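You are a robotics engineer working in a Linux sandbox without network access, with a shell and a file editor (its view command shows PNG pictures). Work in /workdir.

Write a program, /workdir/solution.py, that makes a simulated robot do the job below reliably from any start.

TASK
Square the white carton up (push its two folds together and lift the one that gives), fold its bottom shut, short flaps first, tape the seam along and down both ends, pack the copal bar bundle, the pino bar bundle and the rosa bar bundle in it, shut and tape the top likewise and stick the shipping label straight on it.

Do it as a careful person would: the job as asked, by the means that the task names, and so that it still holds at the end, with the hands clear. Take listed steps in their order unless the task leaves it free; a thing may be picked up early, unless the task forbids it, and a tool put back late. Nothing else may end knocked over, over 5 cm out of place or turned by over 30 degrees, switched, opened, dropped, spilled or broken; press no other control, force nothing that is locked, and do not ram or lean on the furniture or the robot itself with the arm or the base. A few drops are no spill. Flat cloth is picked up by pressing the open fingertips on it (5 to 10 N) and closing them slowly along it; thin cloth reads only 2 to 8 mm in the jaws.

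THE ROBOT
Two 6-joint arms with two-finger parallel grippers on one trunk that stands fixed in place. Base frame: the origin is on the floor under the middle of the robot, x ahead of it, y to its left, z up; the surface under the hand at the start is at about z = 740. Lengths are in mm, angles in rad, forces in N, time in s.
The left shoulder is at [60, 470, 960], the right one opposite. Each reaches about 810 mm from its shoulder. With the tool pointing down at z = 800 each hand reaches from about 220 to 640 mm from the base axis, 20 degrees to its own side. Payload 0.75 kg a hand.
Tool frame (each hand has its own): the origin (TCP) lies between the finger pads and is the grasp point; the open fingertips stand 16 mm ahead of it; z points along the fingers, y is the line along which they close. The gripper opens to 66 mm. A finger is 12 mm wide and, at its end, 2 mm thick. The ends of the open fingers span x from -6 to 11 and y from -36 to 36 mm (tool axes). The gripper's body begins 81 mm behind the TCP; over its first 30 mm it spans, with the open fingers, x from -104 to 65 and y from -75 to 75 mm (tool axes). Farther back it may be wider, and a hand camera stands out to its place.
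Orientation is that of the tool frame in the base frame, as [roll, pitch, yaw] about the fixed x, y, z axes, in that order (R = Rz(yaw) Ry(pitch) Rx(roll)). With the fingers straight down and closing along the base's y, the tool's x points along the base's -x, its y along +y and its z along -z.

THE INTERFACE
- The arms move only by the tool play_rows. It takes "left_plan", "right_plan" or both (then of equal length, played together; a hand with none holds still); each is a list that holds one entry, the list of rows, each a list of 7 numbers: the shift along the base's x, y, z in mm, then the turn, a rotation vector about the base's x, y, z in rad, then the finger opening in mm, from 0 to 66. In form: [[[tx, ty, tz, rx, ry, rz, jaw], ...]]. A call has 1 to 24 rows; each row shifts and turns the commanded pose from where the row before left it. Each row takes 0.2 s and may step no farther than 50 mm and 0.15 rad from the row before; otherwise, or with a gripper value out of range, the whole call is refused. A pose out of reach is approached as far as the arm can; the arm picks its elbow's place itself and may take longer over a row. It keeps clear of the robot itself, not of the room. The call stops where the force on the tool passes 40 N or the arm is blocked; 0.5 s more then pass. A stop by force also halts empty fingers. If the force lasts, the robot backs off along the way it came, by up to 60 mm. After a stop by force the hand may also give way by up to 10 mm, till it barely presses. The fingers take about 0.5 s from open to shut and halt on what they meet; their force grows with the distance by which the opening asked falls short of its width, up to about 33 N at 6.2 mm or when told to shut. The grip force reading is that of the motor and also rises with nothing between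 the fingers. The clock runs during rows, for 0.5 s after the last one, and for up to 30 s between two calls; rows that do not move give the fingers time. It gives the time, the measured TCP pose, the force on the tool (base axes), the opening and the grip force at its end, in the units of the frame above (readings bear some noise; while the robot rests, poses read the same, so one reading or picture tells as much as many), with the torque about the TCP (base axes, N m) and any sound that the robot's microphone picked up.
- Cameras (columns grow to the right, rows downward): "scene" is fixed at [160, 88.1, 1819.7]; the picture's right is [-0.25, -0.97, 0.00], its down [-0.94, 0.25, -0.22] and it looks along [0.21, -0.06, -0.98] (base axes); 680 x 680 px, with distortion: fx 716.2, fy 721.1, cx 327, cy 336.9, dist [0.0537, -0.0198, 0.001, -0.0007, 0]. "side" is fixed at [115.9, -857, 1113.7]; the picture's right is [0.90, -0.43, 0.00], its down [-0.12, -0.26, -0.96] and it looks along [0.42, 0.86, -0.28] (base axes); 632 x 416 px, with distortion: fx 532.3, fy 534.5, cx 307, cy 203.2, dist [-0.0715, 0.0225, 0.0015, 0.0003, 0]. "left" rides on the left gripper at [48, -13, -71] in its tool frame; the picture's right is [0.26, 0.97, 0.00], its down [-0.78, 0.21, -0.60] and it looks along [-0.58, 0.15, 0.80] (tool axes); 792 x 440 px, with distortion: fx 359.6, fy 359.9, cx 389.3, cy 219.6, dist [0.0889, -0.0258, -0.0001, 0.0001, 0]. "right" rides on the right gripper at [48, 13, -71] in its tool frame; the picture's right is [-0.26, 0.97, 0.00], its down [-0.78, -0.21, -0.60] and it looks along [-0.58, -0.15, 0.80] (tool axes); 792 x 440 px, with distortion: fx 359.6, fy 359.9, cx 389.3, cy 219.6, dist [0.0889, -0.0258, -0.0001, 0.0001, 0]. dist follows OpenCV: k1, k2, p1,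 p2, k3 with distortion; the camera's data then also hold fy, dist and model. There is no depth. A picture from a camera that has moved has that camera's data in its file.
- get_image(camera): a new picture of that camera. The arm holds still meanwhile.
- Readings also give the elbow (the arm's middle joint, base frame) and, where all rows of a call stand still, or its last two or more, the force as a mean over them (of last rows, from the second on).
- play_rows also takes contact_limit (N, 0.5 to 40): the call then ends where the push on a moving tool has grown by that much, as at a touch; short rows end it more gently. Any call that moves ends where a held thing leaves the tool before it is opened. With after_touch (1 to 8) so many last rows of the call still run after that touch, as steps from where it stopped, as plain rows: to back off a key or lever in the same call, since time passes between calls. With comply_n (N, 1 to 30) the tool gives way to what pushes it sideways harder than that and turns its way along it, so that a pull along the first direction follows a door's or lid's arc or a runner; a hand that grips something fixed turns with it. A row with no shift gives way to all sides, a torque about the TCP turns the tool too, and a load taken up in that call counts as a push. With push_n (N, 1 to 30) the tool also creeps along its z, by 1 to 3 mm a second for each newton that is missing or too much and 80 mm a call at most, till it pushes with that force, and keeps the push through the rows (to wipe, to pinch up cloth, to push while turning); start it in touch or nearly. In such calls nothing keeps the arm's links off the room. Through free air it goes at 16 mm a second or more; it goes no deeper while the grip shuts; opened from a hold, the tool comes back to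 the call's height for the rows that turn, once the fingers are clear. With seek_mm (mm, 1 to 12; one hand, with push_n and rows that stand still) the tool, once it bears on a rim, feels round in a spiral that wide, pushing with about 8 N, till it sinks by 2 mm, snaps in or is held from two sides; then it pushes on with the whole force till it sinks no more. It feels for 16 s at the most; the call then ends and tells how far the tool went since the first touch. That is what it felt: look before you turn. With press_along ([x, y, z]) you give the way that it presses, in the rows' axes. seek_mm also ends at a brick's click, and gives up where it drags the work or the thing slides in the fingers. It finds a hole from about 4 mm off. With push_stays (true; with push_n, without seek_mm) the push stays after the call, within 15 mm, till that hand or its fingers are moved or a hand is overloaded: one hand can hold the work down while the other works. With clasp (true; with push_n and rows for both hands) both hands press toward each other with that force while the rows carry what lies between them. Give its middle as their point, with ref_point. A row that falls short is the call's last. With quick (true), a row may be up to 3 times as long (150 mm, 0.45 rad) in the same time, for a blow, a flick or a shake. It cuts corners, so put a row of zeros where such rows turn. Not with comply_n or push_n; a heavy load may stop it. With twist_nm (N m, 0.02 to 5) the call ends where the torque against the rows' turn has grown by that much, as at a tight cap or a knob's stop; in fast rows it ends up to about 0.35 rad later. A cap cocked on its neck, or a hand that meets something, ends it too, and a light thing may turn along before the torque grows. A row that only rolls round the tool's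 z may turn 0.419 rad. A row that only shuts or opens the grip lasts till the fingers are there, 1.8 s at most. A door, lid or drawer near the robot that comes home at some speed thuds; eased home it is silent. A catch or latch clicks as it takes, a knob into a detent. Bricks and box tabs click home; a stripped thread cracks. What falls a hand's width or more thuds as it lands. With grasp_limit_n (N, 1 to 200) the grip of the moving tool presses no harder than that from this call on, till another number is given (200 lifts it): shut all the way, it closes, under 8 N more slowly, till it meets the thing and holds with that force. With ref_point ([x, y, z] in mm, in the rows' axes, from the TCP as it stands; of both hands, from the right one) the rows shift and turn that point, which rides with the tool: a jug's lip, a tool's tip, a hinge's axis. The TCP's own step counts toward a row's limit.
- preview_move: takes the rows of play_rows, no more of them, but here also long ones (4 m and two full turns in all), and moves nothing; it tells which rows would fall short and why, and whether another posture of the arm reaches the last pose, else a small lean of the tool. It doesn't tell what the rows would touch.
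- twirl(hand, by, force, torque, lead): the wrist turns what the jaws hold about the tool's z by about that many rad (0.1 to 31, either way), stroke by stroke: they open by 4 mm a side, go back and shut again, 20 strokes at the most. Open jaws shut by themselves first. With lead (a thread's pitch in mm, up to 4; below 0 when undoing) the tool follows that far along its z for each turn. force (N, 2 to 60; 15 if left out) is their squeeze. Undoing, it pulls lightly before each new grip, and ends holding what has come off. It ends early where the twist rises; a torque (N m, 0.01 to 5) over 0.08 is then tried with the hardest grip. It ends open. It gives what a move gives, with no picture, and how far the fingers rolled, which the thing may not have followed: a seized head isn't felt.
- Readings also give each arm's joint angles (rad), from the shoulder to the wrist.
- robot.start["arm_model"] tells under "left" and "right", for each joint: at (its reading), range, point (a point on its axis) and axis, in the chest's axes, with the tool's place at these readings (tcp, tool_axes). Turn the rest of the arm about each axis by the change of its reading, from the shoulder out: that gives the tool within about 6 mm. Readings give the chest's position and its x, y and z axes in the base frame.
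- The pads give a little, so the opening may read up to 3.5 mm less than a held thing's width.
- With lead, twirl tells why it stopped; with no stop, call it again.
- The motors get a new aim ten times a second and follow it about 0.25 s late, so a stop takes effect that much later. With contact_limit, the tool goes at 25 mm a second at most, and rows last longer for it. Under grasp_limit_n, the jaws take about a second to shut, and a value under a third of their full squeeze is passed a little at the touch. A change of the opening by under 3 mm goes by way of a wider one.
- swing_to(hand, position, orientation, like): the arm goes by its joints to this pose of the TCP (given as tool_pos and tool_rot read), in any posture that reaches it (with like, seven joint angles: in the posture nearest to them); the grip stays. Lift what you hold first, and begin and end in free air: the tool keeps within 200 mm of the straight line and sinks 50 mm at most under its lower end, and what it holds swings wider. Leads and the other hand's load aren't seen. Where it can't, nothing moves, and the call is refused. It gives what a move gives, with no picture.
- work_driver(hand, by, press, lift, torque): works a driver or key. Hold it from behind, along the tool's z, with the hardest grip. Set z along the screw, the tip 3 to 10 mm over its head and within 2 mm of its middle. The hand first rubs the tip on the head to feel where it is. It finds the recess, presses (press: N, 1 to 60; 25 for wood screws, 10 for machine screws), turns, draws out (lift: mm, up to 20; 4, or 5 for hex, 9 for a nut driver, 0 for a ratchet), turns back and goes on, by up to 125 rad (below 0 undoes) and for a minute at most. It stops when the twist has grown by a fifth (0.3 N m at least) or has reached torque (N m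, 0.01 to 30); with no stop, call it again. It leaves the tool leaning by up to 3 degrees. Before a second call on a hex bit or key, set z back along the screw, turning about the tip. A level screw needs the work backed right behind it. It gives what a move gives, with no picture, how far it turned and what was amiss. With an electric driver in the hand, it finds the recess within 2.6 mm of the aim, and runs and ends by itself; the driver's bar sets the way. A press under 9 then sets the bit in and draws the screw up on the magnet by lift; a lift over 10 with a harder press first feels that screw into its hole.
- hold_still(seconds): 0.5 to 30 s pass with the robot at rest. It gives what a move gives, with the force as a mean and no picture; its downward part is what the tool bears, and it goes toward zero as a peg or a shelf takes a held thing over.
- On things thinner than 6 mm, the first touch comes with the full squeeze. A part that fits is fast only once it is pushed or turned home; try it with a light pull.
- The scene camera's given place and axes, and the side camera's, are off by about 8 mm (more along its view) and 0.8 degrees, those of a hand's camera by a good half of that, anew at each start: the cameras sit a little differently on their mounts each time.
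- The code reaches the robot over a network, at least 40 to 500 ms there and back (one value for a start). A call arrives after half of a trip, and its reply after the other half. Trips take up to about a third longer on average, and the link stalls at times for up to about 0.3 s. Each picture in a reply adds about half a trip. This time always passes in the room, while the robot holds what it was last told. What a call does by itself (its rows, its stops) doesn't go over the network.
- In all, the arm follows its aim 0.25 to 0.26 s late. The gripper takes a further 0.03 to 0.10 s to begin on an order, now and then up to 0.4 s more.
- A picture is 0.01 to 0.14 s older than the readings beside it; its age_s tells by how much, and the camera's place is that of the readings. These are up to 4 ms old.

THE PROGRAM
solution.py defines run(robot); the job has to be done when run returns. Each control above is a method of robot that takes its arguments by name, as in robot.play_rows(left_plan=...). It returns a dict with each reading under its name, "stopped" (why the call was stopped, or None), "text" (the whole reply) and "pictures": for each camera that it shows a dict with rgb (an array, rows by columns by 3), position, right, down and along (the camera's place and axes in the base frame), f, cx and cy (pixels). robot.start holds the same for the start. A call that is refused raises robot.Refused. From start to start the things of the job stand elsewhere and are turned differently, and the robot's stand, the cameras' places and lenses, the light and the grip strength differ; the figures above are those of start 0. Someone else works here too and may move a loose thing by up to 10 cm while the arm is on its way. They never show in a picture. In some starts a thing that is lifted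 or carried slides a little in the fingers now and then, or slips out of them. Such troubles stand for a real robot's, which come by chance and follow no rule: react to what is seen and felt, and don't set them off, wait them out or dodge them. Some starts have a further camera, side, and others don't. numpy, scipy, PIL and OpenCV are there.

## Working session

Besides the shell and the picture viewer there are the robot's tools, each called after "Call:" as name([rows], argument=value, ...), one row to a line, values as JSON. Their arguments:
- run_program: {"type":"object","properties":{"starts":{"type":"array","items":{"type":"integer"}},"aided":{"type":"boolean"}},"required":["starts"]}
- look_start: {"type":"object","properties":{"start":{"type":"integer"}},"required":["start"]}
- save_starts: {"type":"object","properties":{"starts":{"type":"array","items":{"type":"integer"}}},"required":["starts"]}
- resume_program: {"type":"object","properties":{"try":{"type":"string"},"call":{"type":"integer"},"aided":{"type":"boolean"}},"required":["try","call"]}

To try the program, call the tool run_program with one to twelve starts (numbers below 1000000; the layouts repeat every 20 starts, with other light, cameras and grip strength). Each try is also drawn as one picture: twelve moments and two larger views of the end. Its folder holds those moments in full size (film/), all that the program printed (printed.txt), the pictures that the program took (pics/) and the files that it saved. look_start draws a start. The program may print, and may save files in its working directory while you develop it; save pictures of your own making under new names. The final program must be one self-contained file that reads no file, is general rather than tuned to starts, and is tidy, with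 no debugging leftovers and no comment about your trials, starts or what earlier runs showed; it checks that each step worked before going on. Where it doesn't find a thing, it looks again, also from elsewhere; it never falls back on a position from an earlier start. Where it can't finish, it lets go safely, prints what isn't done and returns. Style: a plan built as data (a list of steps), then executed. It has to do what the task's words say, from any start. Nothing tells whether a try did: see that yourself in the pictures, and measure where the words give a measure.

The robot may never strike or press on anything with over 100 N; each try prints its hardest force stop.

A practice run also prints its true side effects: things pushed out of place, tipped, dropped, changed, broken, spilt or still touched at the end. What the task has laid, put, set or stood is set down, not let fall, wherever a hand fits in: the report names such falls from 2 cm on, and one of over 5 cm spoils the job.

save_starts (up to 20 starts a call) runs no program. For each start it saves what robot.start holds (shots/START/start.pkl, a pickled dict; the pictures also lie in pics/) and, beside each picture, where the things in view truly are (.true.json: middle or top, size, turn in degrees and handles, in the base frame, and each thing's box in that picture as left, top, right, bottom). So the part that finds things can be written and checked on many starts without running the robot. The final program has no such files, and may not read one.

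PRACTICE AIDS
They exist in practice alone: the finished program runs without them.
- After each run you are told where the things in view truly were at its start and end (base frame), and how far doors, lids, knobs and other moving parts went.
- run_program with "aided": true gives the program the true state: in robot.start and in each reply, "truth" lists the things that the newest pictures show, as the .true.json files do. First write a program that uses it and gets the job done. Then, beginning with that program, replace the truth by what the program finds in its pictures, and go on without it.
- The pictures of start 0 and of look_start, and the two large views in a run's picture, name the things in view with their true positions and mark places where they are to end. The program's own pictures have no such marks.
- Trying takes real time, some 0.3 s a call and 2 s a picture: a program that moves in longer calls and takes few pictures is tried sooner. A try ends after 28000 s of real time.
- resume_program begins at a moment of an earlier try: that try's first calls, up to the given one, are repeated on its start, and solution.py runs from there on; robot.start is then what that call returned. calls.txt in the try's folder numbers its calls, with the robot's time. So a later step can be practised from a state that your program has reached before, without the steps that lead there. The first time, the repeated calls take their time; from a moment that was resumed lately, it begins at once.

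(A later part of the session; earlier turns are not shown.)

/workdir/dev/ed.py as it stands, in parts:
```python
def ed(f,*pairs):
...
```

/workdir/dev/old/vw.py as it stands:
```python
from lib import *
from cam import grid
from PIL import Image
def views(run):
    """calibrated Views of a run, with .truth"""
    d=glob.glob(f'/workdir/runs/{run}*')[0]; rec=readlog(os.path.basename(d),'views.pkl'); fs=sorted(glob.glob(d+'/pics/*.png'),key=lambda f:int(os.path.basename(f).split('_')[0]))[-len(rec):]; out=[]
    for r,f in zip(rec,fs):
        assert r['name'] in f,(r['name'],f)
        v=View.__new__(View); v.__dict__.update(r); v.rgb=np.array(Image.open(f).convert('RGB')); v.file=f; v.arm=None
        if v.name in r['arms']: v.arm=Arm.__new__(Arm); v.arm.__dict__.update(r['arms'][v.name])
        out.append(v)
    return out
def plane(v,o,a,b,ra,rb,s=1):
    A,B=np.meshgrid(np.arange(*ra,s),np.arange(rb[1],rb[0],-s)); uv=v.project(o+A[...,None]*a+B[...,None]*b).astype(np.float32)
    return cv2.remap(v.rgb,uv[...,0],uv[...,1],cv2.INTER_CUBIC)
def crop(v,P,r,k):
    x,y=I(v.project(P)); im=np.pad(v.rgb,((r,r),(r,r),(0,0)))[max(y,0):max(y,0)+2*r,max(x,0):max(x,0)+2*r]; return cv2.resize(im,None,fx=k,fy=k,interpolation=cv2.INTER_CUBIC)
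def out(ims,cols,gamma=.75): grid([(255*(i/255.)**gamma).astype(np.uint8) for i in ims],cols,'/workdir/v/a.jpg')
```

```bash
cd /workdir/dev && wc -l src/* && cat src/65_flaps*
```

```text
  114 src/00_head.py
   63 src/05_shapes.py
   97 src/10_arm.py
  159 src/20_cam.py
  216 src/30_rig.py
  206 src/35_room.py
  261 src/40_things.py
  206 src/45_sight.py
   82 src/50_start.py
  116 src/55_bundles.py
  194 src/60_carton.py
  300 src/65_flaps.py
  149 src/70_plan.py
 2163 total
# ---------------------------------------------------------------- steps: the flaps

@Motion("spread a long flap", (30, 40, 48), (0, 25, -25, 50, 75), (0, 90, -90))
def spreading(rig, arm, tilt, swivel, roll):
    carton = rig.carton
    outward = carton.axes[2] * arm.side
    R = leaning(level(swivel) @ -outward, tilt, -Z * arm.side) @ level(roll)

    def at(angle, force=0, gap=6, up=0, **way):
        point, normal = carton.on_flap(outward, -angle, 48)
        return Way(tip=point - gap * normal + Z * up, R=R, jaw=0, push=normal * force, speed=80, **way)

    yield {arm: [at(0, 0, 28, 70, hop=True), at(0, 0, 28), at(0, 0, 14), at(20, 4, 9),
                 *(at(angle, 7) for angle in (40, 55, 70, 85, 98)), stay(8, leaves=carton.folded(LONG, -85)),
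                 at(80, 3), at(60, 0, 15), at(60, 0, 15, 90, leaves=carton.folded(LONG, -49))]}


def spread_long_flaps(rig):
    """Bend the long flaps outward, so that the hand fits between them."""
    if rig.carton.folds[LONG].max() > -35:
        rig.go({arm: spreading.plan(rig, arm)[0][arm] for arm in rig.arms})
        locate(rig, "carton")
    check(rig.carton.folds[LONG].max() < -35, "the long flaps do not stay apart")


@Motion("fold the short flaps", (25, 30), (10, 14, 18), (5, 10, 0))
def short_folding(rig, left_tilt, last_tilt, right_tilt):
    def route(arm):
        outward = -u * arm.side

        def at(angle, force=0, up=0, **way):
            depth = 21 if arm is rig.left else 36   # any deeper, the hand would meet the long flaps
            point, normal = carton.on_flap(outward, angle, depth / max(-cos(angle), depth / 47))
            R, push = leaning(-u, right_tilt, -n), -normal * force
            if arm is rig.left:   # its fingers' straight flank faces the flap
                R = leaning(u, np.interp(angle, (90, 138), (left_tilt, last_tilt)), -u)
                point += outward * 0.4 * up - 2 * normal - R[:, 0] * np.interp(angle, (40, 80), (-3, 8))
                push -= Z * max(force - 5, 0)
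            return Way(tip=point + 4 * normal + Z * up, R=R, jaw=0, push=push, **way)

        begin = min(carton.fold(outward), 0) - 22
        return [at(begin, up=70, hop=True), at(begin),
                *(at(angle, min(5, angle / 12), speed=70) for angle in (0, 20, 40, 60, 75, 90, 105)),
                at(120, 7, speed=70), at(138, 10, speed=40), at(155, 11, speed=30), stay(52),
                at(115, 2), at(90), at(90, up=110, leaves=carton.folded(SHORT, 88))]

    carton, (_, u, n) = rig.carton, rig.carton.axes
    yield {arm: route(arm) for arm in rig.arms}


def fold_short_flaps(rig):
    """Fold both short flaps far into the carton, so that they spring back to level."""
    if rig.carton.folds[LONG].max() < 25:
        rig.go(*short_folding.plan(rig))
        locate(rig, "carton")
        check(rig.carton.folds[SHORT].min() > 80, "the short flaps do not stay down")


@Motion("fold the long flaps", (-35, -25, -45), (30, 45, 15, 0), (35, 42))
def long_folding(rig, left_swivel, right_swivel, tilt):
    carton, (_, u, n) = rig.carton, rig.carton.axes
    lean = level(left_swivel) @ u

    def at(arm, angle, force=0, up=0, out=0, roll=22, speed=60, **way):
        outward = n * arm.side
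        point, normal = carton.on_flap(outward, angle, 47)
        thick = np.interp(angle, (0, 90), (1, 6.5) if arm is rig.left else (8, 4))
        tip = point - 20 * u + thick * normal + Z * up + outward * out
        if arm is rig.left:   # one finger folds; in the end the other holds the near flap too
            R = turn(lean, -roll) @ leaning(lean, tilt, -Z)
            return Way(tip=tip - 28 * R[:, 1], R=R, jaw=54, push=-normal * force, speed=speed, **way)
        return Way(tip=tip, R=leaning(level(right_swivel) @ n, 35, Z), jaw=0, push=-normal * force, speed=speed, **way)

    def route(arm):
        rest = min(carton.fold(n * arm.side), 0)
        begin = rest - 20
        out = 30 * (begin < -35)
        return [at(arm, begin, 0, 85, out, hop=True), at(arm, begin, 0, 0, out, speed=150),
                at(arm, begin, speed=150),
                *(at(arm, angle, min(9, (angle - rest) / 8)) for angle in (rest, rest / 2, 0, 20, 40, 60, 75, 90, 90))]

    yield {arm: route(arm) for arm in rig.arms}
    yield {rig.left: [at(rig.left, 90, 7, roll=5, speed=80), at(rig.left, 90, 16, roll=0, speed=80),
                      stay(leaves=carton.folded(slice(4), 90))]}
    yield {rig.right: [Way(by=20 * Z - 20 * n), Way(by=70 * Z - 70 * n)]}


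def fold_long_flaps(rig):
    """Fold both long flaps shut; the left hand goes on holding them."""
    rig.go(*long_folding.plan(rig))
    check(rig.left.tip[2] < TABLE + rig.carton.rim + 15, "the long flaps do not shut")
    locate(rig, "carton", free=[rig.right])
    check(rig.carton.folds[LONG].min() > 78, "a long flap stands open")


# ---------------------------------------------------------------- steps: tape and label

SWIVELS = 0, -3, 3, -6, 6, -9, 9, -12, 12


def on_handle(gun, swivel):
    """Where the TCP and the tool are when they take the lying gun, and the direction to its head."""
    ahead = heading(gun.yaw + swivel)
    return gun.foot + 40 * heading(gun.yaw) + gun.height * Z, frame(-Z, ahead), ahead


@Motion("take the tape gun", SWIVELS, (0.7, 0.4), touches=("gun",))
def gun_taking(rig, swivel, reach):
    p, R, ahead = on_handle(rig.things["gun"], swivel)
    yield {rig.right: [Way(p + 110 * Z, R, 50, hop=True)]}
    yield {rig.right: [Way(p + 15 * Z), Way(p, rows=3), stay()]}
    yield {rig.right: [stay(6, jaw=0)]}
    yield {rig.right: [*(Way(p + 200 * (Z * sin(a) + ahead * reach * (1 - cos(a))), speed=100)
                         for a in (15, 30, 45, 60)), Way(by=30 * Z, speed=100), stay(2)]}
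    yield {rig.right: [stay(3), Way(p + 270 * Z)]}


def take_gun(rig):
    """Lift the gun in a light grip, so that it swings head down till its handle meets the hand."""
    arm, gun = rig.right, rig.things["gun"]
    down, shut, lift, tighten = approach(rig, "gun", gun_taking, free=[arm])
    rig.go(down)
    rig.trim(arm, arm.goal[0][2] - TIP)
    rig.go(shut, grasp_limit_n=13)
    check(17 < arm.width < 26, "the gun is not in the hand")
    arm.carried = 3.5, (vec(105, 15, 0) - gun.hold[0]) @ gun.hold[1] + TIP * Z
    rig.go(lift)
    rig.go(tighten, grasp_limit_n=200)
    check(17 < arm.width < 26, "the gun is not in the hand")


@Motion("lay the tape gun back", SWIVELS, (1, 0.6))
def gun_laying(rig, swivel, reach):
    gun = rig.things["gun"]
    p, R, ahead = on_handle(gun, swivel)
    p = p - 8 * ahead
    yield {rig.right: [gun.held(p + 244 * Z + 80 * reach * ahead, R, gun.hold).brought(gun.hold, hop=True),
                       *(Way(p + 205 * (Z * sin(a) + ahead * reach * (1 - cos(a))) + Z * a / 2, speed=80)
                         for a in (55, 45, 35, 25, 15, 7, 0)), stay()]}
    yield {rig.right: [stay(4, jaw=50, leaves=gun), Way(by=120 * Z)]}


def return_gun(rig):
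    arm, gun = rig.right, rig.things["gun"]
    if arm.carried[0]:
        lower, leave = gun_laying.plan(rig.supposing(gun.placed(*gun.home)))
        rig.go(lower)
        arm.carried = 0.0, Z
        rig.go(leave)
        locate(rig, "gun", rig.glance(arm), [arm])


# The roller's place along the seam and over the lid, the gun's lean, its push along and up, and the speed.
STROKE_START = -150, 30, 5, 0, 0, 100
STROKE = ((STROKE_START, (-136, -47, -54, 0, 0, 100)),
          ((-116, -47, -55, 7, 0, 30), (-118, -30, -64, 5, 2, 25), (-118, -12, -69, 5, 2, 25)),
          ((-118, 20, -69, 5, 2, 25), (-110, 26, -48, 3, 2, 30), (-101, 24, -28, 3, 1, 30), (-93, 18, -18, 2, 0, 30),
           (-93, 10, -15, 0, -7, 30), (-50, 10, -12, 3, -7, 40)),
          ((20, 10, -12, 2, -7, 50), (90, 8, 25, 2, -7, 50), (110, 8, 35, 2, -6, 25), (128, 8, 55, 0, 0, 30),
           (131, -11, 68, 0, 0, 30), (116, -11, 68, -8, 0, 25), (116, -35, 68, -8, -2, 25)),
          ((115, -42, 40, -5, 0, 40), (116, -42, 24, -4, 0, 40)),
          ((160, -30, 10, 0, 0, 80), (180, 55, 5, 0, 0, 100)))


@Motion("tape the seam", (0, 3, -3, 5, -5), (-60, -45), (48, 40))
def taping(rig, cant, swivel, tilt):
    carton, gun, (foot, u, n) = rig.carton, rig.things["gun"], rig.carton.axes
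    lid = foot + Z * (carton.rim + 2)

    def at(along, up, lean, push, lift, _):
        R = turn(u, cant) @ frame(-n, u * sin(lean) - Z * cos(lean))
        there = changed(gun, p=lid - u * along + Z * up - R @ gun.roller, R=R)
        return there.brought(gun.hold, push=gun.firmness * (Z * lift - u * push), speed=240)

    def stretch(*stages):
        route = []
        for a, b in zip(stages, stages[1:]):
            d = vec(b) - a
            count = int(max(norm(d[:2]) / (0.2 * b[5]), abs(d[2]) / 5, norm(d[3:5]) / 2)) + 1
            route += [at(*(a + t * d)) for t in fractions(count)]
        return {rig.right: route + [stay()]}

    beside = lid + 54 * n - 20 * u + 5 * Z
    stroke = [stretch(before[-1], *stages) for before, stages in zip([[STROKE_START], *STROKE], STROKE)]
    yield {rig.right: [changed(at(*STROKE_START), hop=True)]}
    yield from stroke[:3]
    yield {rig.left: [Way(tip=beside + 25 * Z, R=leaning(level(swivel) @ u, tilt, -Z), jaw=0, speed=90),
                      Way(tip=beside + 2 * Z, speed=90), Way(tip=beside, push=-20 * Z, rows=2, leaves=carton)]}
    yield from stroke[3:]


def press_harder(rig):
    gun = rig.things["gun"]
    rig.note(changed(gun, firmness=min(gun.firmness + 0.3, 1.6)))


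def unrolls(rig, *phases):
    """Go through the phases; tell whether tape is heard to come off the roll."""
    rig.heard = ""
    rig.go(*phases)
    return "rip" in rig.heard


def tape_seam(rig):
    """Roll the tape up the right end, along the seam and down the left end, and cut it there."""
    (left, right), variant = rig.arms, taping.variant(rig)
    rig.go(next(taping.phases(rig, *variant)), {left: [Way(push=-22 * Z)]})
    hold = grip_on(rig, right, "gun", Gun.hold, (5, 1, 5, 3, 4, 0.6), rig.arms)
    check(hold, "the gun does not hang as it should")
    rig.note(changed(rig.things["gun"], hold=hold))
    for _ in range(3):
        _, lower, stick, climb, *rest = taping.phases(rig, *variant)
        again = {right: [Way(by=15 * rig.carton.axes[1]), lower[right][-2]]}
        if unrolls(rig, again if right.push.any() else lower, stick):
            break
        press_harder(rig)
    check(unrolls(rig, climb), "the tape does not stick")
    gun = rig.things["gun"]
    if norm(gun.held(right.tip, right.pose[1], hold).nose - gun.nose) > 25:   # caught at the flaps' ends
        rig.go({right: [Way(by=25 * Z, speed=30), stay(), climb[right][-2]]})
    rig.go({left: [Way(by=25 * Z, speed=90)]}, *rest, {left: [Way(by=30 * Z), Way(by=60 * Z + 100 * Y)]})


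def shows_tape(views, carton, point, normal):
    """Whether the carton's face is much less blue at a point than to its sides, in most views of it."""
    points, votes = point + np.outer((0, 42, -42), carton.axes[2]), 0
    for view in views:
        facing = unit(view.p - point) @ normal
        if view.shows(points).all() and facing > 0.25:
            red, _, blue = view.colours(points).T
            blueness = blue / red
            votes += facing * (0.72 - blueness[0] / blueness[1:].max())
    return votes > 0


def check_tape(rig):
    foot, u, _ = rig.carton.axes
    rig.go({arm: viewing.plan(rig, arm, foot + Z * rig.carton.rim - u * arm.side * 70, swivel)[0][arm]
            for arm, swivel in zip(rig.arms, (15, -60))})
    views = locate(rig, "carton", rig.glance(*rig.arms))
    carton, (foot, u, _) = rig.carton, rig.carton.axes
    lid = foot + Z * (carton.rim + 2)
    spots = [(lid + u * along, Z) for along in range(-100, 101, 20)]
    spots += [(lid + out * (END + 2) - Z * down, out) for out in (u, -u) for down in (12, 30, 49)]
    if not all(shows_tape(views, carton, *spot) for spot in spots):
        press_harder(rig)
        raise Trouble("the tape has gaps")


DROOP = 31   # degrees by which the label hangs down from the fingers


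def label_place(carton):
    """The label, as it is to lie on the front top flap."""
    foot, u, _ = carton.axes
    return Label("label", foot - carton.R[:, 2] * 30 + Z * (carton.rim + 2), frame(Z, u))


def label_laying(rig, grip):
    """Phases that lay the label on the carton, far edge first, and press it on."""
    carton, (left, right), label = rig.carton, rig.arms, label_place(rig.carton)
    middle, u, flat = label.p, label.R[:, 0], label.gripped(grip)
    ahead = heading(yaw_of(flat.R[:, 2]))
    span = np.max((label.points(1000) - flat.tip) @ ahead)

    def arc(angle, up=0, **way):
        return Way(tip=flat.tip + span * (ahead * (1 - cos(angle)) + Z * sin(angle)) + Z * up, R=flat.R, **way)

    def over(along, up, force=0, **way):
        return Way(tip=middle + u * along + Z * up, R=leaning(-u, 12, -Z), jaw=30, push=-Z * force, speed=80, **way)

    yield {left: [arc(36, 55, hop=True), arc(36, 8), stay(2), *(arc(angle, speed=30) for angle in (34, 25, 15, 5))],
           right: [over(110, 70, hop=True)]}
    yield {right: [over(25, 25), over(25, 2), over(25, -1, 10), stay(2, leaves=carton)]}
    yield {left: [Way(by=4 * Z, jaw=8), stay(2), Way(by=4 * Z - 30 * ahead, speed=30),
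                  Way(by=30 * Z - 30 * ahead, speed=60), Way(by=80 * Z + 100 * Y)]}
    yield {right: [way for along in (0, -20, -38, 38) for way in
                   (Way(by=12 * Z, speed=80), over(along, 10), over(along, -1, 10), stay(2))] + [Way(by=100 * Z)]}


@Motion("stick the label on", (0, -15, 15, -30, -45), (65, 58), (1, -1), touches=("feeder", "carton"))
def labelling(rig, swivel, tilt, sense):
    label = rig.things["feeder"].label
    toward = heading(swivel)
    grip, back = (vec(-31, 0, 0), leaning(toward, tilt, np.cross(Z, toward) * sense)), -label.R @ toward
    yield {rig.left: [label.gripped(grip, 35 * back + 80 * Z, jaw=26, hop=True)]}
    yield {rig.left: [label.gripped(grip, 32 * back), label.gripped(grip, rows=4), stay(), stay(4, jaw=0),
                      Way(by=15 * Z + 5 * back, speed=30), Way(by=40 * Z + 30 * back, speed=40), Way(by=70 * Z)]}
    seen = heading(np.degrees(np.arctan2(sin(swivel) * cos(DROOP), cos(swivel))))   # from above, as it hangs
    yield from label_laying(rig, (grip[0], leaning(seen, tilt, np.cross(Z, seen) * sense)))


def stick_label(rig):
    rig.park(rig.right)
    rig.go(*approach(rig, "feeder", labelling))
    views = locate(rig, "carton")
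    over_tape = label_place(rig.carton).p + 15 * rig.carton.R[:, 2]
    check(not shows_tape(views, rig.carton, over_tape, Z), "the label is not on the carton")
```

```bash
cd /workdir/dev && cat src/70_plan* && cat mk.py && ls
```

```text
# ---------------------------------------------------------------- where the carton is worked on

class Station:
    """A kind of work on the carton: about where the arms do it best, and the motions that it takes."""

    offsets = vec(mixes((0, 18, -18, 36, -36, 55), (0, -18, 18, -36, 36, -52, -70, -90), (0, -6, 6, -12, 12)))

    def __init__(self, usual, motions, drifts=()):
        self.usual, self.motions = vec(usual), motions
        self.drifts = drifts   # degrees by which the carton may turn during the work

    def margin(self, rig, mover, place, enough):
        def rooms():
            yield there.carton.foot[0] - rig.bench_front - 40
            yield clearance(there.carton, rig.blocks("carton") + [STAND]) - 5
            for motion, *arguments in self.motions(there):
                yield motion.room(there, *arguments, enough=enough)
            for drift in self.drifts:
                turned = rig.supposing(rig.carton.placed(*place + drift * Z))
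                spare = motion.room(turned, *arguments, enough=min(enough, 20 * enough) - AMPLE) + AMPLE
                yield max(spare, spare / 20)
            if mover:
                yield mover.room(rig, place, enough=enough - 5) + 5

        there = rig.supposing(rig.carton.placed(*place))
        return least(rooms(), enough)

    def best_place(self, rig, mover=None):
        """The place with the most room, among those that the mover can bring the carton to, and that room."""
        return best(functools.partial(self.margin, rig, mover), self.usual + self.offsets, -4)


SQUARING = Station((395, -100, -84), lambda rig: [(squaring,), (upending, TAPING.usual)])
TAPING = Station((355, -150, -40), lambda rig: [(short_folding,), (long_folding,), (taping,)], (-5, 3))
TURNING = Station((350, -110, -62), lambda rig: [(turning,)])
PACKING = Station((347, -100, -62), lambda rig: [(parting,), *((spreading, arm) for arm in rig.arms),
                                                 *((fetching, name, slot(rig, name))
                                                   for name in BUNDLES if name in rig.things)])
LABELLING = Station((368, -135, -55), lambda rig: [(labelling,)])


def bring(rig, station):
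    """Move the carton, unless it is square and there is room for the work where it is."""
    miss = np.zeros(3)
    for attempt in range(3):
        carton = rig.carton
        room = station.margin(rig, None, carton.place, -4)
        square = not carton.stands or abs(carton.opened - 90) < (5, 6, 7)[attempt]
        if square and room > (4, 1, -3)[attempt] or carton.opened > 60 and not carton.stands:
            return
        mover = dragging if not carton.stands else carrying if np.abs(carton.folds[SHORT]).max() < 35 else clasping
        place, more = station.best_place(rig, mover)
        if square and room > max(more - 3, -3):
            return
        check(more > -3, "there is no room for the carton")
        check(attempt < 2, "the carton does not stay where it is put")
        if attempt and mover.room(rig, place + miss) > 0:
            place = place + miss
        rig.go(*approach(rig, "carton", mover, place))
        locate(rig, "carton")
        miss = np.clip(place - rig.carton.place, -5, 5)


# ---------------------------------------------------------------- the plan

class Step:
    """What is to be done, how, and how many steps before it are to be done again if it fails."""

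    def __init__(self, title, action, *arguments, back=0):
        self.title, self.action, self.arguments, self.back = title, action, arguments, back


def shutting(end):
    return [Step(f"place the carton to shut its {end}", bring, TAPING),
            Step(f"fold the short {end} flaps", fold_short_flaps, back=1),
            Step(f"fold the long {end} flaps", fold_long_flaps, back=2),
            Step(f"take the tape gun for the {end}", take_gun, back=1),
            Step(f"tape the {end}", tape_seam, back=4),
            Step(f"lay the tape gun back after the {end}", return_gun),
            Step(f"check the tape on the {end}", check_tape, back=6)]


PLAN = [Step("calibrate the arms and cameras", calibrate),
        Step("find the things", survey, back=1),
        *(Step(f"lay the {name} bundle aside", make_room, name) for name in BUNDLES[::-1]),
        Step("place the flat carton", bring, SQUARING),
        Step("square the carton", square_up, back=1),
        Step("stand the carton bottom up", stand_up),
        *shutting("bottom"),
        Step("place the carton to turn it over", bring, TURNING),
        Step("turn the carton over", turn_over),
        Step("place the carton to pack it", bring, PACKING),
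        Step("spread the long top flaps", spread_long_flaps, back=1),
        Step("pack the copal bundle", pack, "copal"),
        Step("pack the pino bundle", pack, "pino"),
        Step("part the packed bundles", part_bundles),
        Step("pack the rosa bundle", pack, "rosa"),
        *shutting("top"),
        Step("place the carton to label it", bring, LABELLING),
        Step("stick the label on", stick_label)]
TRIES = 4


def let_go(rig):
    """Lay down what the hands hold, and take them clear."""
    for arm in rig.arms:
        if arm.width < 10:
            arm.carried = 0.0, Z
        rig.go({arm: [Way(jaw=None if arm.carried[0] else min(arm.width + 10, 66), rows=3),
                      Way(*within_reach(arm, arm.goal[0] + 30 * Z - 30 * arm.goal[1][:, 2], arm.goal[1]), speed=60)]},
               grasp_limit_n=200)
    return_gun(rig)
    rig.park(*rig.arms)


def attempt(rig, title, action, *arguments):
    try:
        action(rig, *arguments)
    except Trouble as trouble:
        print(f"Could not {title}: {trouble}.")
        return False
    return True


def recover(rig):
    any(attempt(rig, "take the hands clear", let_go) for _ in range(TRIES))
    if rig.bare is not None:
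        attempt(rig, "find the carton again", locate, "carton")


def execute(rig, index=0):
    failures = collections.Counter()
    while index < len(PLAN):
        step = PLAN[index]
        if attempt(rig, step.title, step.action, *step.arguments):
            index += 1
            continue
        recover(rig)
        failures[step] += 1
        if failures[step] == TRIES:
            print("Not done: " + "; ".join(step.title for step in PLAN[index:]) + ".")
            return
        index -= step.back
    if attempt(rig, "take the hands clear", let_go):
        print("The carton is packed, taped and labelled.")


def run(robot):
    execute(Rig(robot))
#!/usr/bin/env python3
# mk.py [final] [help] [tries=N] [stop=I] [RUN_start:stepindex ...] [extra.py] -> solution.py and dev/lib.py
import sys,glob,py_compile,os,time,re
os.chdir('/workdir/dev'); a=sys.argv[1:]; R=[]; tail=''
src=''.join(open(f).read() for f in sorted(glob.glob('src/*.py')))
for x in a:
    if ':' in x:
        r,i=x.split(':'); r=r.replace('_','_start') if 'start' not in r else r; d=(glob.glob(f'/workdir/runs/{r}')or glob.glob(f'/workdir/runs/{r}*'))[0]; n=int(i[1:]) if i[0]=='#' else int(re.search(rf'^={i} \S+ #(\d+)',open(d+'/out.txt').read(),re.M)[1]); assert re.search(rf'^=\d+ \S+ #{n} ',open(d+'/out.txt').read(),re.M),'no such mark'; R.append((os.path.basename(d),n)); print('resume',*R[-1])
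    if x.startswith('tries='): tail+=f'TRIES={x[6:]}\n'
    if x.startswith('stop='): tail+=f'del PLAN[{x[5:]}:]\n'
    if x.startswith('split='): tail+='SPLIT[%s]=%s\n'%tuple(x[6:].split(','))
    if x.endswith('.py'): tail+=open(x).read()
lib=src+f'RESUME={R!r}; HELP={"help" in a}\n'+open('harness.py').read()
open('lib.py','w').write(lib); py_compile.compile('lib.py',doraise=True)
if a: open('../solution.py','w').write(src if 'final' in a else lib+tail)
print(time.strftime('%d %H:%M'))
__pycache__
bd.py
cam.py
cl.py
dry.py
e61.py
e65.py
ed.py
f
gl.py
harness.py
lay.py
layouts.pkl
lb.py
lib.py
lo.py
mk.py
mm.py
o
old
p
p1.py
pen.py
pl.py
pt.py
rs.py
rv.py
show.py
src
surveys
sv.py
t1.py
t2.py
t3.py
tc.py
tg.py
tl.py
tw.py
tx.py
ty.py
up.py
vw.py
```

```bash
cd /workdir/dev && cat ed.py && python3 - <<'E'
from ed import ed
ed('65','((-116, -47, -55, 7, 0, 30), (-118, -30, -64, 5, 2, 25), (-118, -12, -69, 5, 2, 25))','((-115, -47, -55, 8, 0, 30), (-116, -30, -64, 7, 2, 25), (-116, -12, -69, 7, 2, 25))',
'((-118, 20, -69, 5, 2, 25), (-110, 26, -48, 3, 2, 30)','((-116, 18, -69, 7, 2, 25), (-110, 24, -48, 4, 2, 30)')
E
./mk.py help tries=1 stop=15 split=12,3 071_51:11; cat tl.py tw.py
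```

```text
def ed(f,*pairs):
    f=f if '/' in f or f.endswith('.py') else __import__('glob').glob(f'/workdir/dev/src/{f}*')[0]; s=open(f).read()
    for a,b in zip(pairs[::2],pairs[1::2]):
        if '...' in a and a not in s:
            x,y=a.split('...',1) if a.count('...')==1 else a.split('…'); i=s.index(x); j=s.index(y,i+len(x)); s=s[:i]+b+s[j+len(y):]
        else:
            assert s.count(a)==1,(s.count(a),a); s=s.replace(a,b)
    open(f,'w').write(s)
resume 071_start51 189
23 08:27
# tl.py RUN... : roller truth through all taping steps
from vw import *
import re
for d in sorted(sum((glob.glob(f'/workdir/runs/{r}*') for r in sys.argv[1:]),[])):
    txt=open(d+'/out.txt').read(); ms=[(m[1],int(m[2])) for m in re.finditer(r'^=\d+ (\S+) #(\d+)',txt,re.M)]; L=None; g=loads(d+'/marks.pkl')[-1]['rig']
    for k,((a,n0),(b,n1)) in enumerate(zip(ms,ms[1:]+[('',9999)])):
        if a!='tape_seam': continue
        L=L or loads(d+'/log.pkl'); seg=txt[txt.index(f'tape_seam #{n0} '):]; seg=seg[:[m.start() for m in re.finditer(r'^=|\Z',seg,re.M)][:3][-1]]
        gg=re.search(r'grip gun #(\d+).*seen(.*?) true.*err(.*)',seg); 
        if not gg: continue
        s=''
        for e in L:
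            if int(gg[1])<e['n']<=n1 and 'right_plan' in e['args']:
                g.left,g.right=g.arms=e['arms']; g.robot=Spy.__new__(Spy); g.robot.truth=e['truth']; c=g.true('carton'); foot,u,n=c.axes; h=gun_truth(g); R=g.right
                G=Gun('gun').held(R.tip,R.pose[1],h); F=vec(-u,n,Z); o=foot+Z*(c.rim+2)
                s+=f" {len(e['args']['right_plan'][0])}r{I(F@(G.nose-o))}{np.degrees(np.arcsin(G.R[:,0]@u)):.0f}"+'~'*e['heard'].count('rip')+'S'*('snap' in e['heard'])
        log(d[-11:-8]+d[-3:].replace('t','_'),n0,'GAPS' if 'gaps' in seg else 'ok',gg[2],'e'+gg[3],s)
# tw.py RUN_start n0 n1 ... : gun + box through calls
from vw import *
a=sys.argv[1:]
for r,n0,n1 in zip(a[::3],a[1::3],a[2::3]):
    d=rundir(r); g=loads(d+'/marks.pkl')[-1]['rig']; log('*',r); c0=None
    for e in loads(d+'/log.pkl'):
        if int(n0)<=e['n']<=int(n1) and e['control']=='play_rows':
            g.left,g.right=g.arms=e['arms']; g.robot=Spy.__new__(Spy); g.robot.truth=e['truth']; c=g.true('carton'); foot,u,n=c.axes; h=gun_truth(g); R=g.right; L=g.left
            G=Gun('gun').held(R.tip,R.pose[1],h); F=vec(-u,n,Z); o=foot+Z*(c.rim+2); c0=c0 or c; t=e['truth']['red tape gun']
            log(e['n'],'LR'['right_plan' in e['args']],'rol',I(F@(G.nose-o)),f'lean{np.degrees(np.arcsin(G.R[:,0]@u)):.0f} ax',I(np.degrees(F@G.R[:,2])[[0,2]]),'F',I(F@R.force),f'w{R.width:.1f}',gstr(h),'herr',I(F@(R.pose[0]-R.goal[0])),I(F@np.degrees(rotvec(R.pose[1]@R.goal[1].T))),'box',I(F@(c.foot-c0.foot))[:2],f'{wrap(c.yaw-c0.yaw,180):.0f} o{c.opened:.0f}','L',I(F@(L.tip-o)),I(F@L.force),'~'*e['heard'].count('rip')+'S'*('snap' in e['heard']))
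02:50 WHOLE PROGRAM written in dev/src (50_start,55_bundles,60_carton,65_flaps,70_plan). mk.py [final|dev] [help] [tries=N] [stop=I] [RUN_start:step]; sv.py -> surveys/NN.pkl; dry.py [layouts] kinematic dry run (export OMP_NUM_THREADS=1).
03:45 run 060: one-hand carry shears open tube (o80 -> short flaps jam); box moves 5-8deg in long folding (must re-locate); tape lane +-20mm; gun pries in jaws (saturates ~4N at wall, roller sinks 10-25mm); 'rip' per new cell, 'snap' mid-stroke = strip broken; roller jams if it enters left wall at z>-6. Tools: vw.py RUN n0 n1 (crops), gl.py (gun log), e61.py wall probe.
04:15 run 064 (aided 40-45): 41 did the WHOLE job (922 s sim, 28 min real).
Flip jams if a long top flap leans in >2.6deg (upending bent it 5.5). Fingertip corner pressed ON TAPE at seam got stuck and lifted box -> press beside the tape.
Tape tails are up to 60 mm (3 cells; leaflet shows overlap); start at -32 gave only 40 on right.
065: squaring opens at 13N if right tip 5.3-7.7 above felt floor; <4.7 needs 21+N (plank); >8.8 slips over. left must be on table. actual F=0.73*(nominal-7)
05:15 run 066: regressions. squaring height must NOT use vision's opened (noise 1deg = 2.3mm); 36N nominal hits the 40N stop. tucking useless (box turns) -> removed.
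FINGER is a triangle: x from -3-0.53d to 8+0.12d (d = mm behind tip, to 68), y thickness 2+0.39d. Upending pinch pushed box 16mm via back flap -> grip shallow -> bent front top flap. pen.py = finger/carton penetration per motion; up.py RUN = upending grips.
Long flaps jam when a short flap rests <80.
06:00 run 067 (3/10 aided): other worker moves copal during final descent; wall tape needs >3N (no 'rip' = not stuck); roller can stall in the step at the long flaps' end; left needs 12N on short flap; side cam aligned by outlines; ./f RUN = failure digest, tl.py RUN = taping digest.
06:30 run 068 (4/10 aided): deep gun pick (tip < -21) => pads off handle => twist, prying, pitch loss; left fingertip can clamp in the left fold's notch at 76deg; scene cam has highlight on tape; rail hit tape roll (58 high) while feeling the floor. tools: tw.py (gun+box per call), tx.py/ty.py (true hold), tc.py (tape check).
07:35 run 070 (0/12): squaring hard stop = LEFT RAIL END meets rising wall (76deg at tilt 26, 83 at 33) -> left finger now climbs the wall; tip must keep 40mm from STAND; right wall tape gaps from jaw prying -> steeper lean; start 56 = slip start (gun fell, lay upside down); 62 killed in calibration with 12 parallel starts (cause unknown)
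```

Call:
resume_program(try="071_start51", call=189, aided=true)

```text
start 51: the program ran to its end; ended at 498 s after 102 calls; force stops 0; side effects: none; picture: runs/073_start51/film.png
truly, at the start (base frame, mm): white carton middle [455.0, -188.0, 742.0], turned -84.0 degrees; copal bar bundle middle [458.0, 188.0, 753.0], turned 104.0 degrees; white carton inside top [413.0, -192.0, 808.0], turned -84.0 degrees; pino bar bundle middle [346.0, -4.0, 753.0], turned -91.0 degrees; rosa bar bundle middle [353.0, 75.0, 753.0], turned -87.0 degrees; shipping label middle [514.0, 32.0, 815.0], turned -95.0 degrees; white carton front bottom flap middle [374.0, -196.0, 742.0], turned to 0.0 degrees (shut 90.0, open 0.0); white carton left bottom flap middle [373.0, -156.0, 748.0], turned to 0.0 degrees (shut 90.0, open 0.0); white carton back bottom flap middle [388.0, -326.0, 750.0], turned to 0.0 degrees (shut 90.0, open 0.0); white carton left wall middle [450.0, -148.0, 748.0], turned to 2.0 degrees (shut 90.0, open 0.0); white carton back wall middle [469.0, -317.0, 750.0], turned to 178.0 degrees (shut 90.0, open 0.0); white carton right bottom flap middle [396.0, -365.0, 744.0], turned to -0.0 degrees (shut 90.0, open 0.0); white carton left top flap middle [527.0, -140.0, 748.0], turned to 0.0 degrees (shut 90.0, open 0.0); white carton front top flap middle [536.0, -179.0, 742.0], turned to 0.0 degrees (shut 90.0, open 0.0); white carton back top flap middle [549.0, -308.0, 750.0], turned to 0.0 degrees (shut 90.0, open 0.0); red tape gun middle [421.0, -509.0, 769.0], turned 6.0 degrees
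truly, at the end (base frame, mm): white carton middle [413.0, -103.0, 854.0], turned 134.0 degrees; copal bar bundle middle [458.0, 188.0, 753.0], turned 104.0 degrees; white carton inside top [365.0, -149.0, 896.0], turned 134.0 degrees; pino bar bundle middle [339.0, 294.0, 753.0], turned -66.0 degrees; rosa bar bundle middle [340.0, 220.0, 753.0], turned -66.0 degrees; shipping label middle [514.0, 32.0, 815.0], turned -95.0 degrees; red tape gun middle [418.0, -511.0, 769.0], turned 5.0 degrees; clear sliding lid middle [365.0, 618.0, 749.0], turned -90.0 degrees; white carton left bottom flap middle [415.0, -199.0, 898.0], turned to 90.0 degrees (shut 90.0, open 0.0); white carton left wall middle [437.0, -224.0, 854.0], turned to 87.0 degrees (shut 90.0, open 0.0); white carton back bottom flap middle [336.0, -168.0, 902.0], turned to 90.2 degrees (shut 90.0, open 0.0); white carton back wall middle [312.0, -191.0, 854.0], turned to 93.0 degrees (shut 90.0, open 0.0); canela bar bundle middle [535.0, 613.0, 757.0], turned 0.0 degrees; white carton front bottom flap middle [389.0, -126.0, 902.0], turned to 90.3 degrees (shut 90.0, open 0.0); white carton left top flap middle [437.0, -224.0, 777.0], turned to -0.0 degrees (shut 90.0, open 0.0); white carton back top flap middle [312.0, -191.0, 773.0], turned to -0.3 degrees (shut 90.0, open 0.0)
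truly, parts that move: white carton front bottom flap turns from 90 (shut) to 0 (open) degrees: 0 at the start, 0 to 90.4 on the way, 90.3 at the end; white carton left bottom flap turns from 90 (shut) to 0 (open) degrees: 0 at the start, 0 to 90 on the way, 90 at the end; white carton back bottom flap turns from 90 (shut) to 0 (open) degrees: 0 at the start, 0 to 90.4 on the way, 90.2 at the end; white carton left wall turns from 90 (shut) to 0 (open) degrees: 2 at the start, 2 to 87 on the way, 87 at the end; white carton back wall turns from 90 (shut) to 0 (open) degrees: 178 at the start, 93 to 178 on the way, 93 at the end; white carton right bottom flap turns from 90 (shut) to 0 (open) degrees: -0 at the start, -0 to 92.1 on the way, 92 at the end; white carton left top flap turns from 90 (shut) to 0 (open) degrees: 0 at the start, 0 to 0 on the way, -0 at the end; white carton front top flap turns from 90 (shut) to 0 (open) degrees: 0 at the start, 0 to 0 on the way, 0 at the end
```

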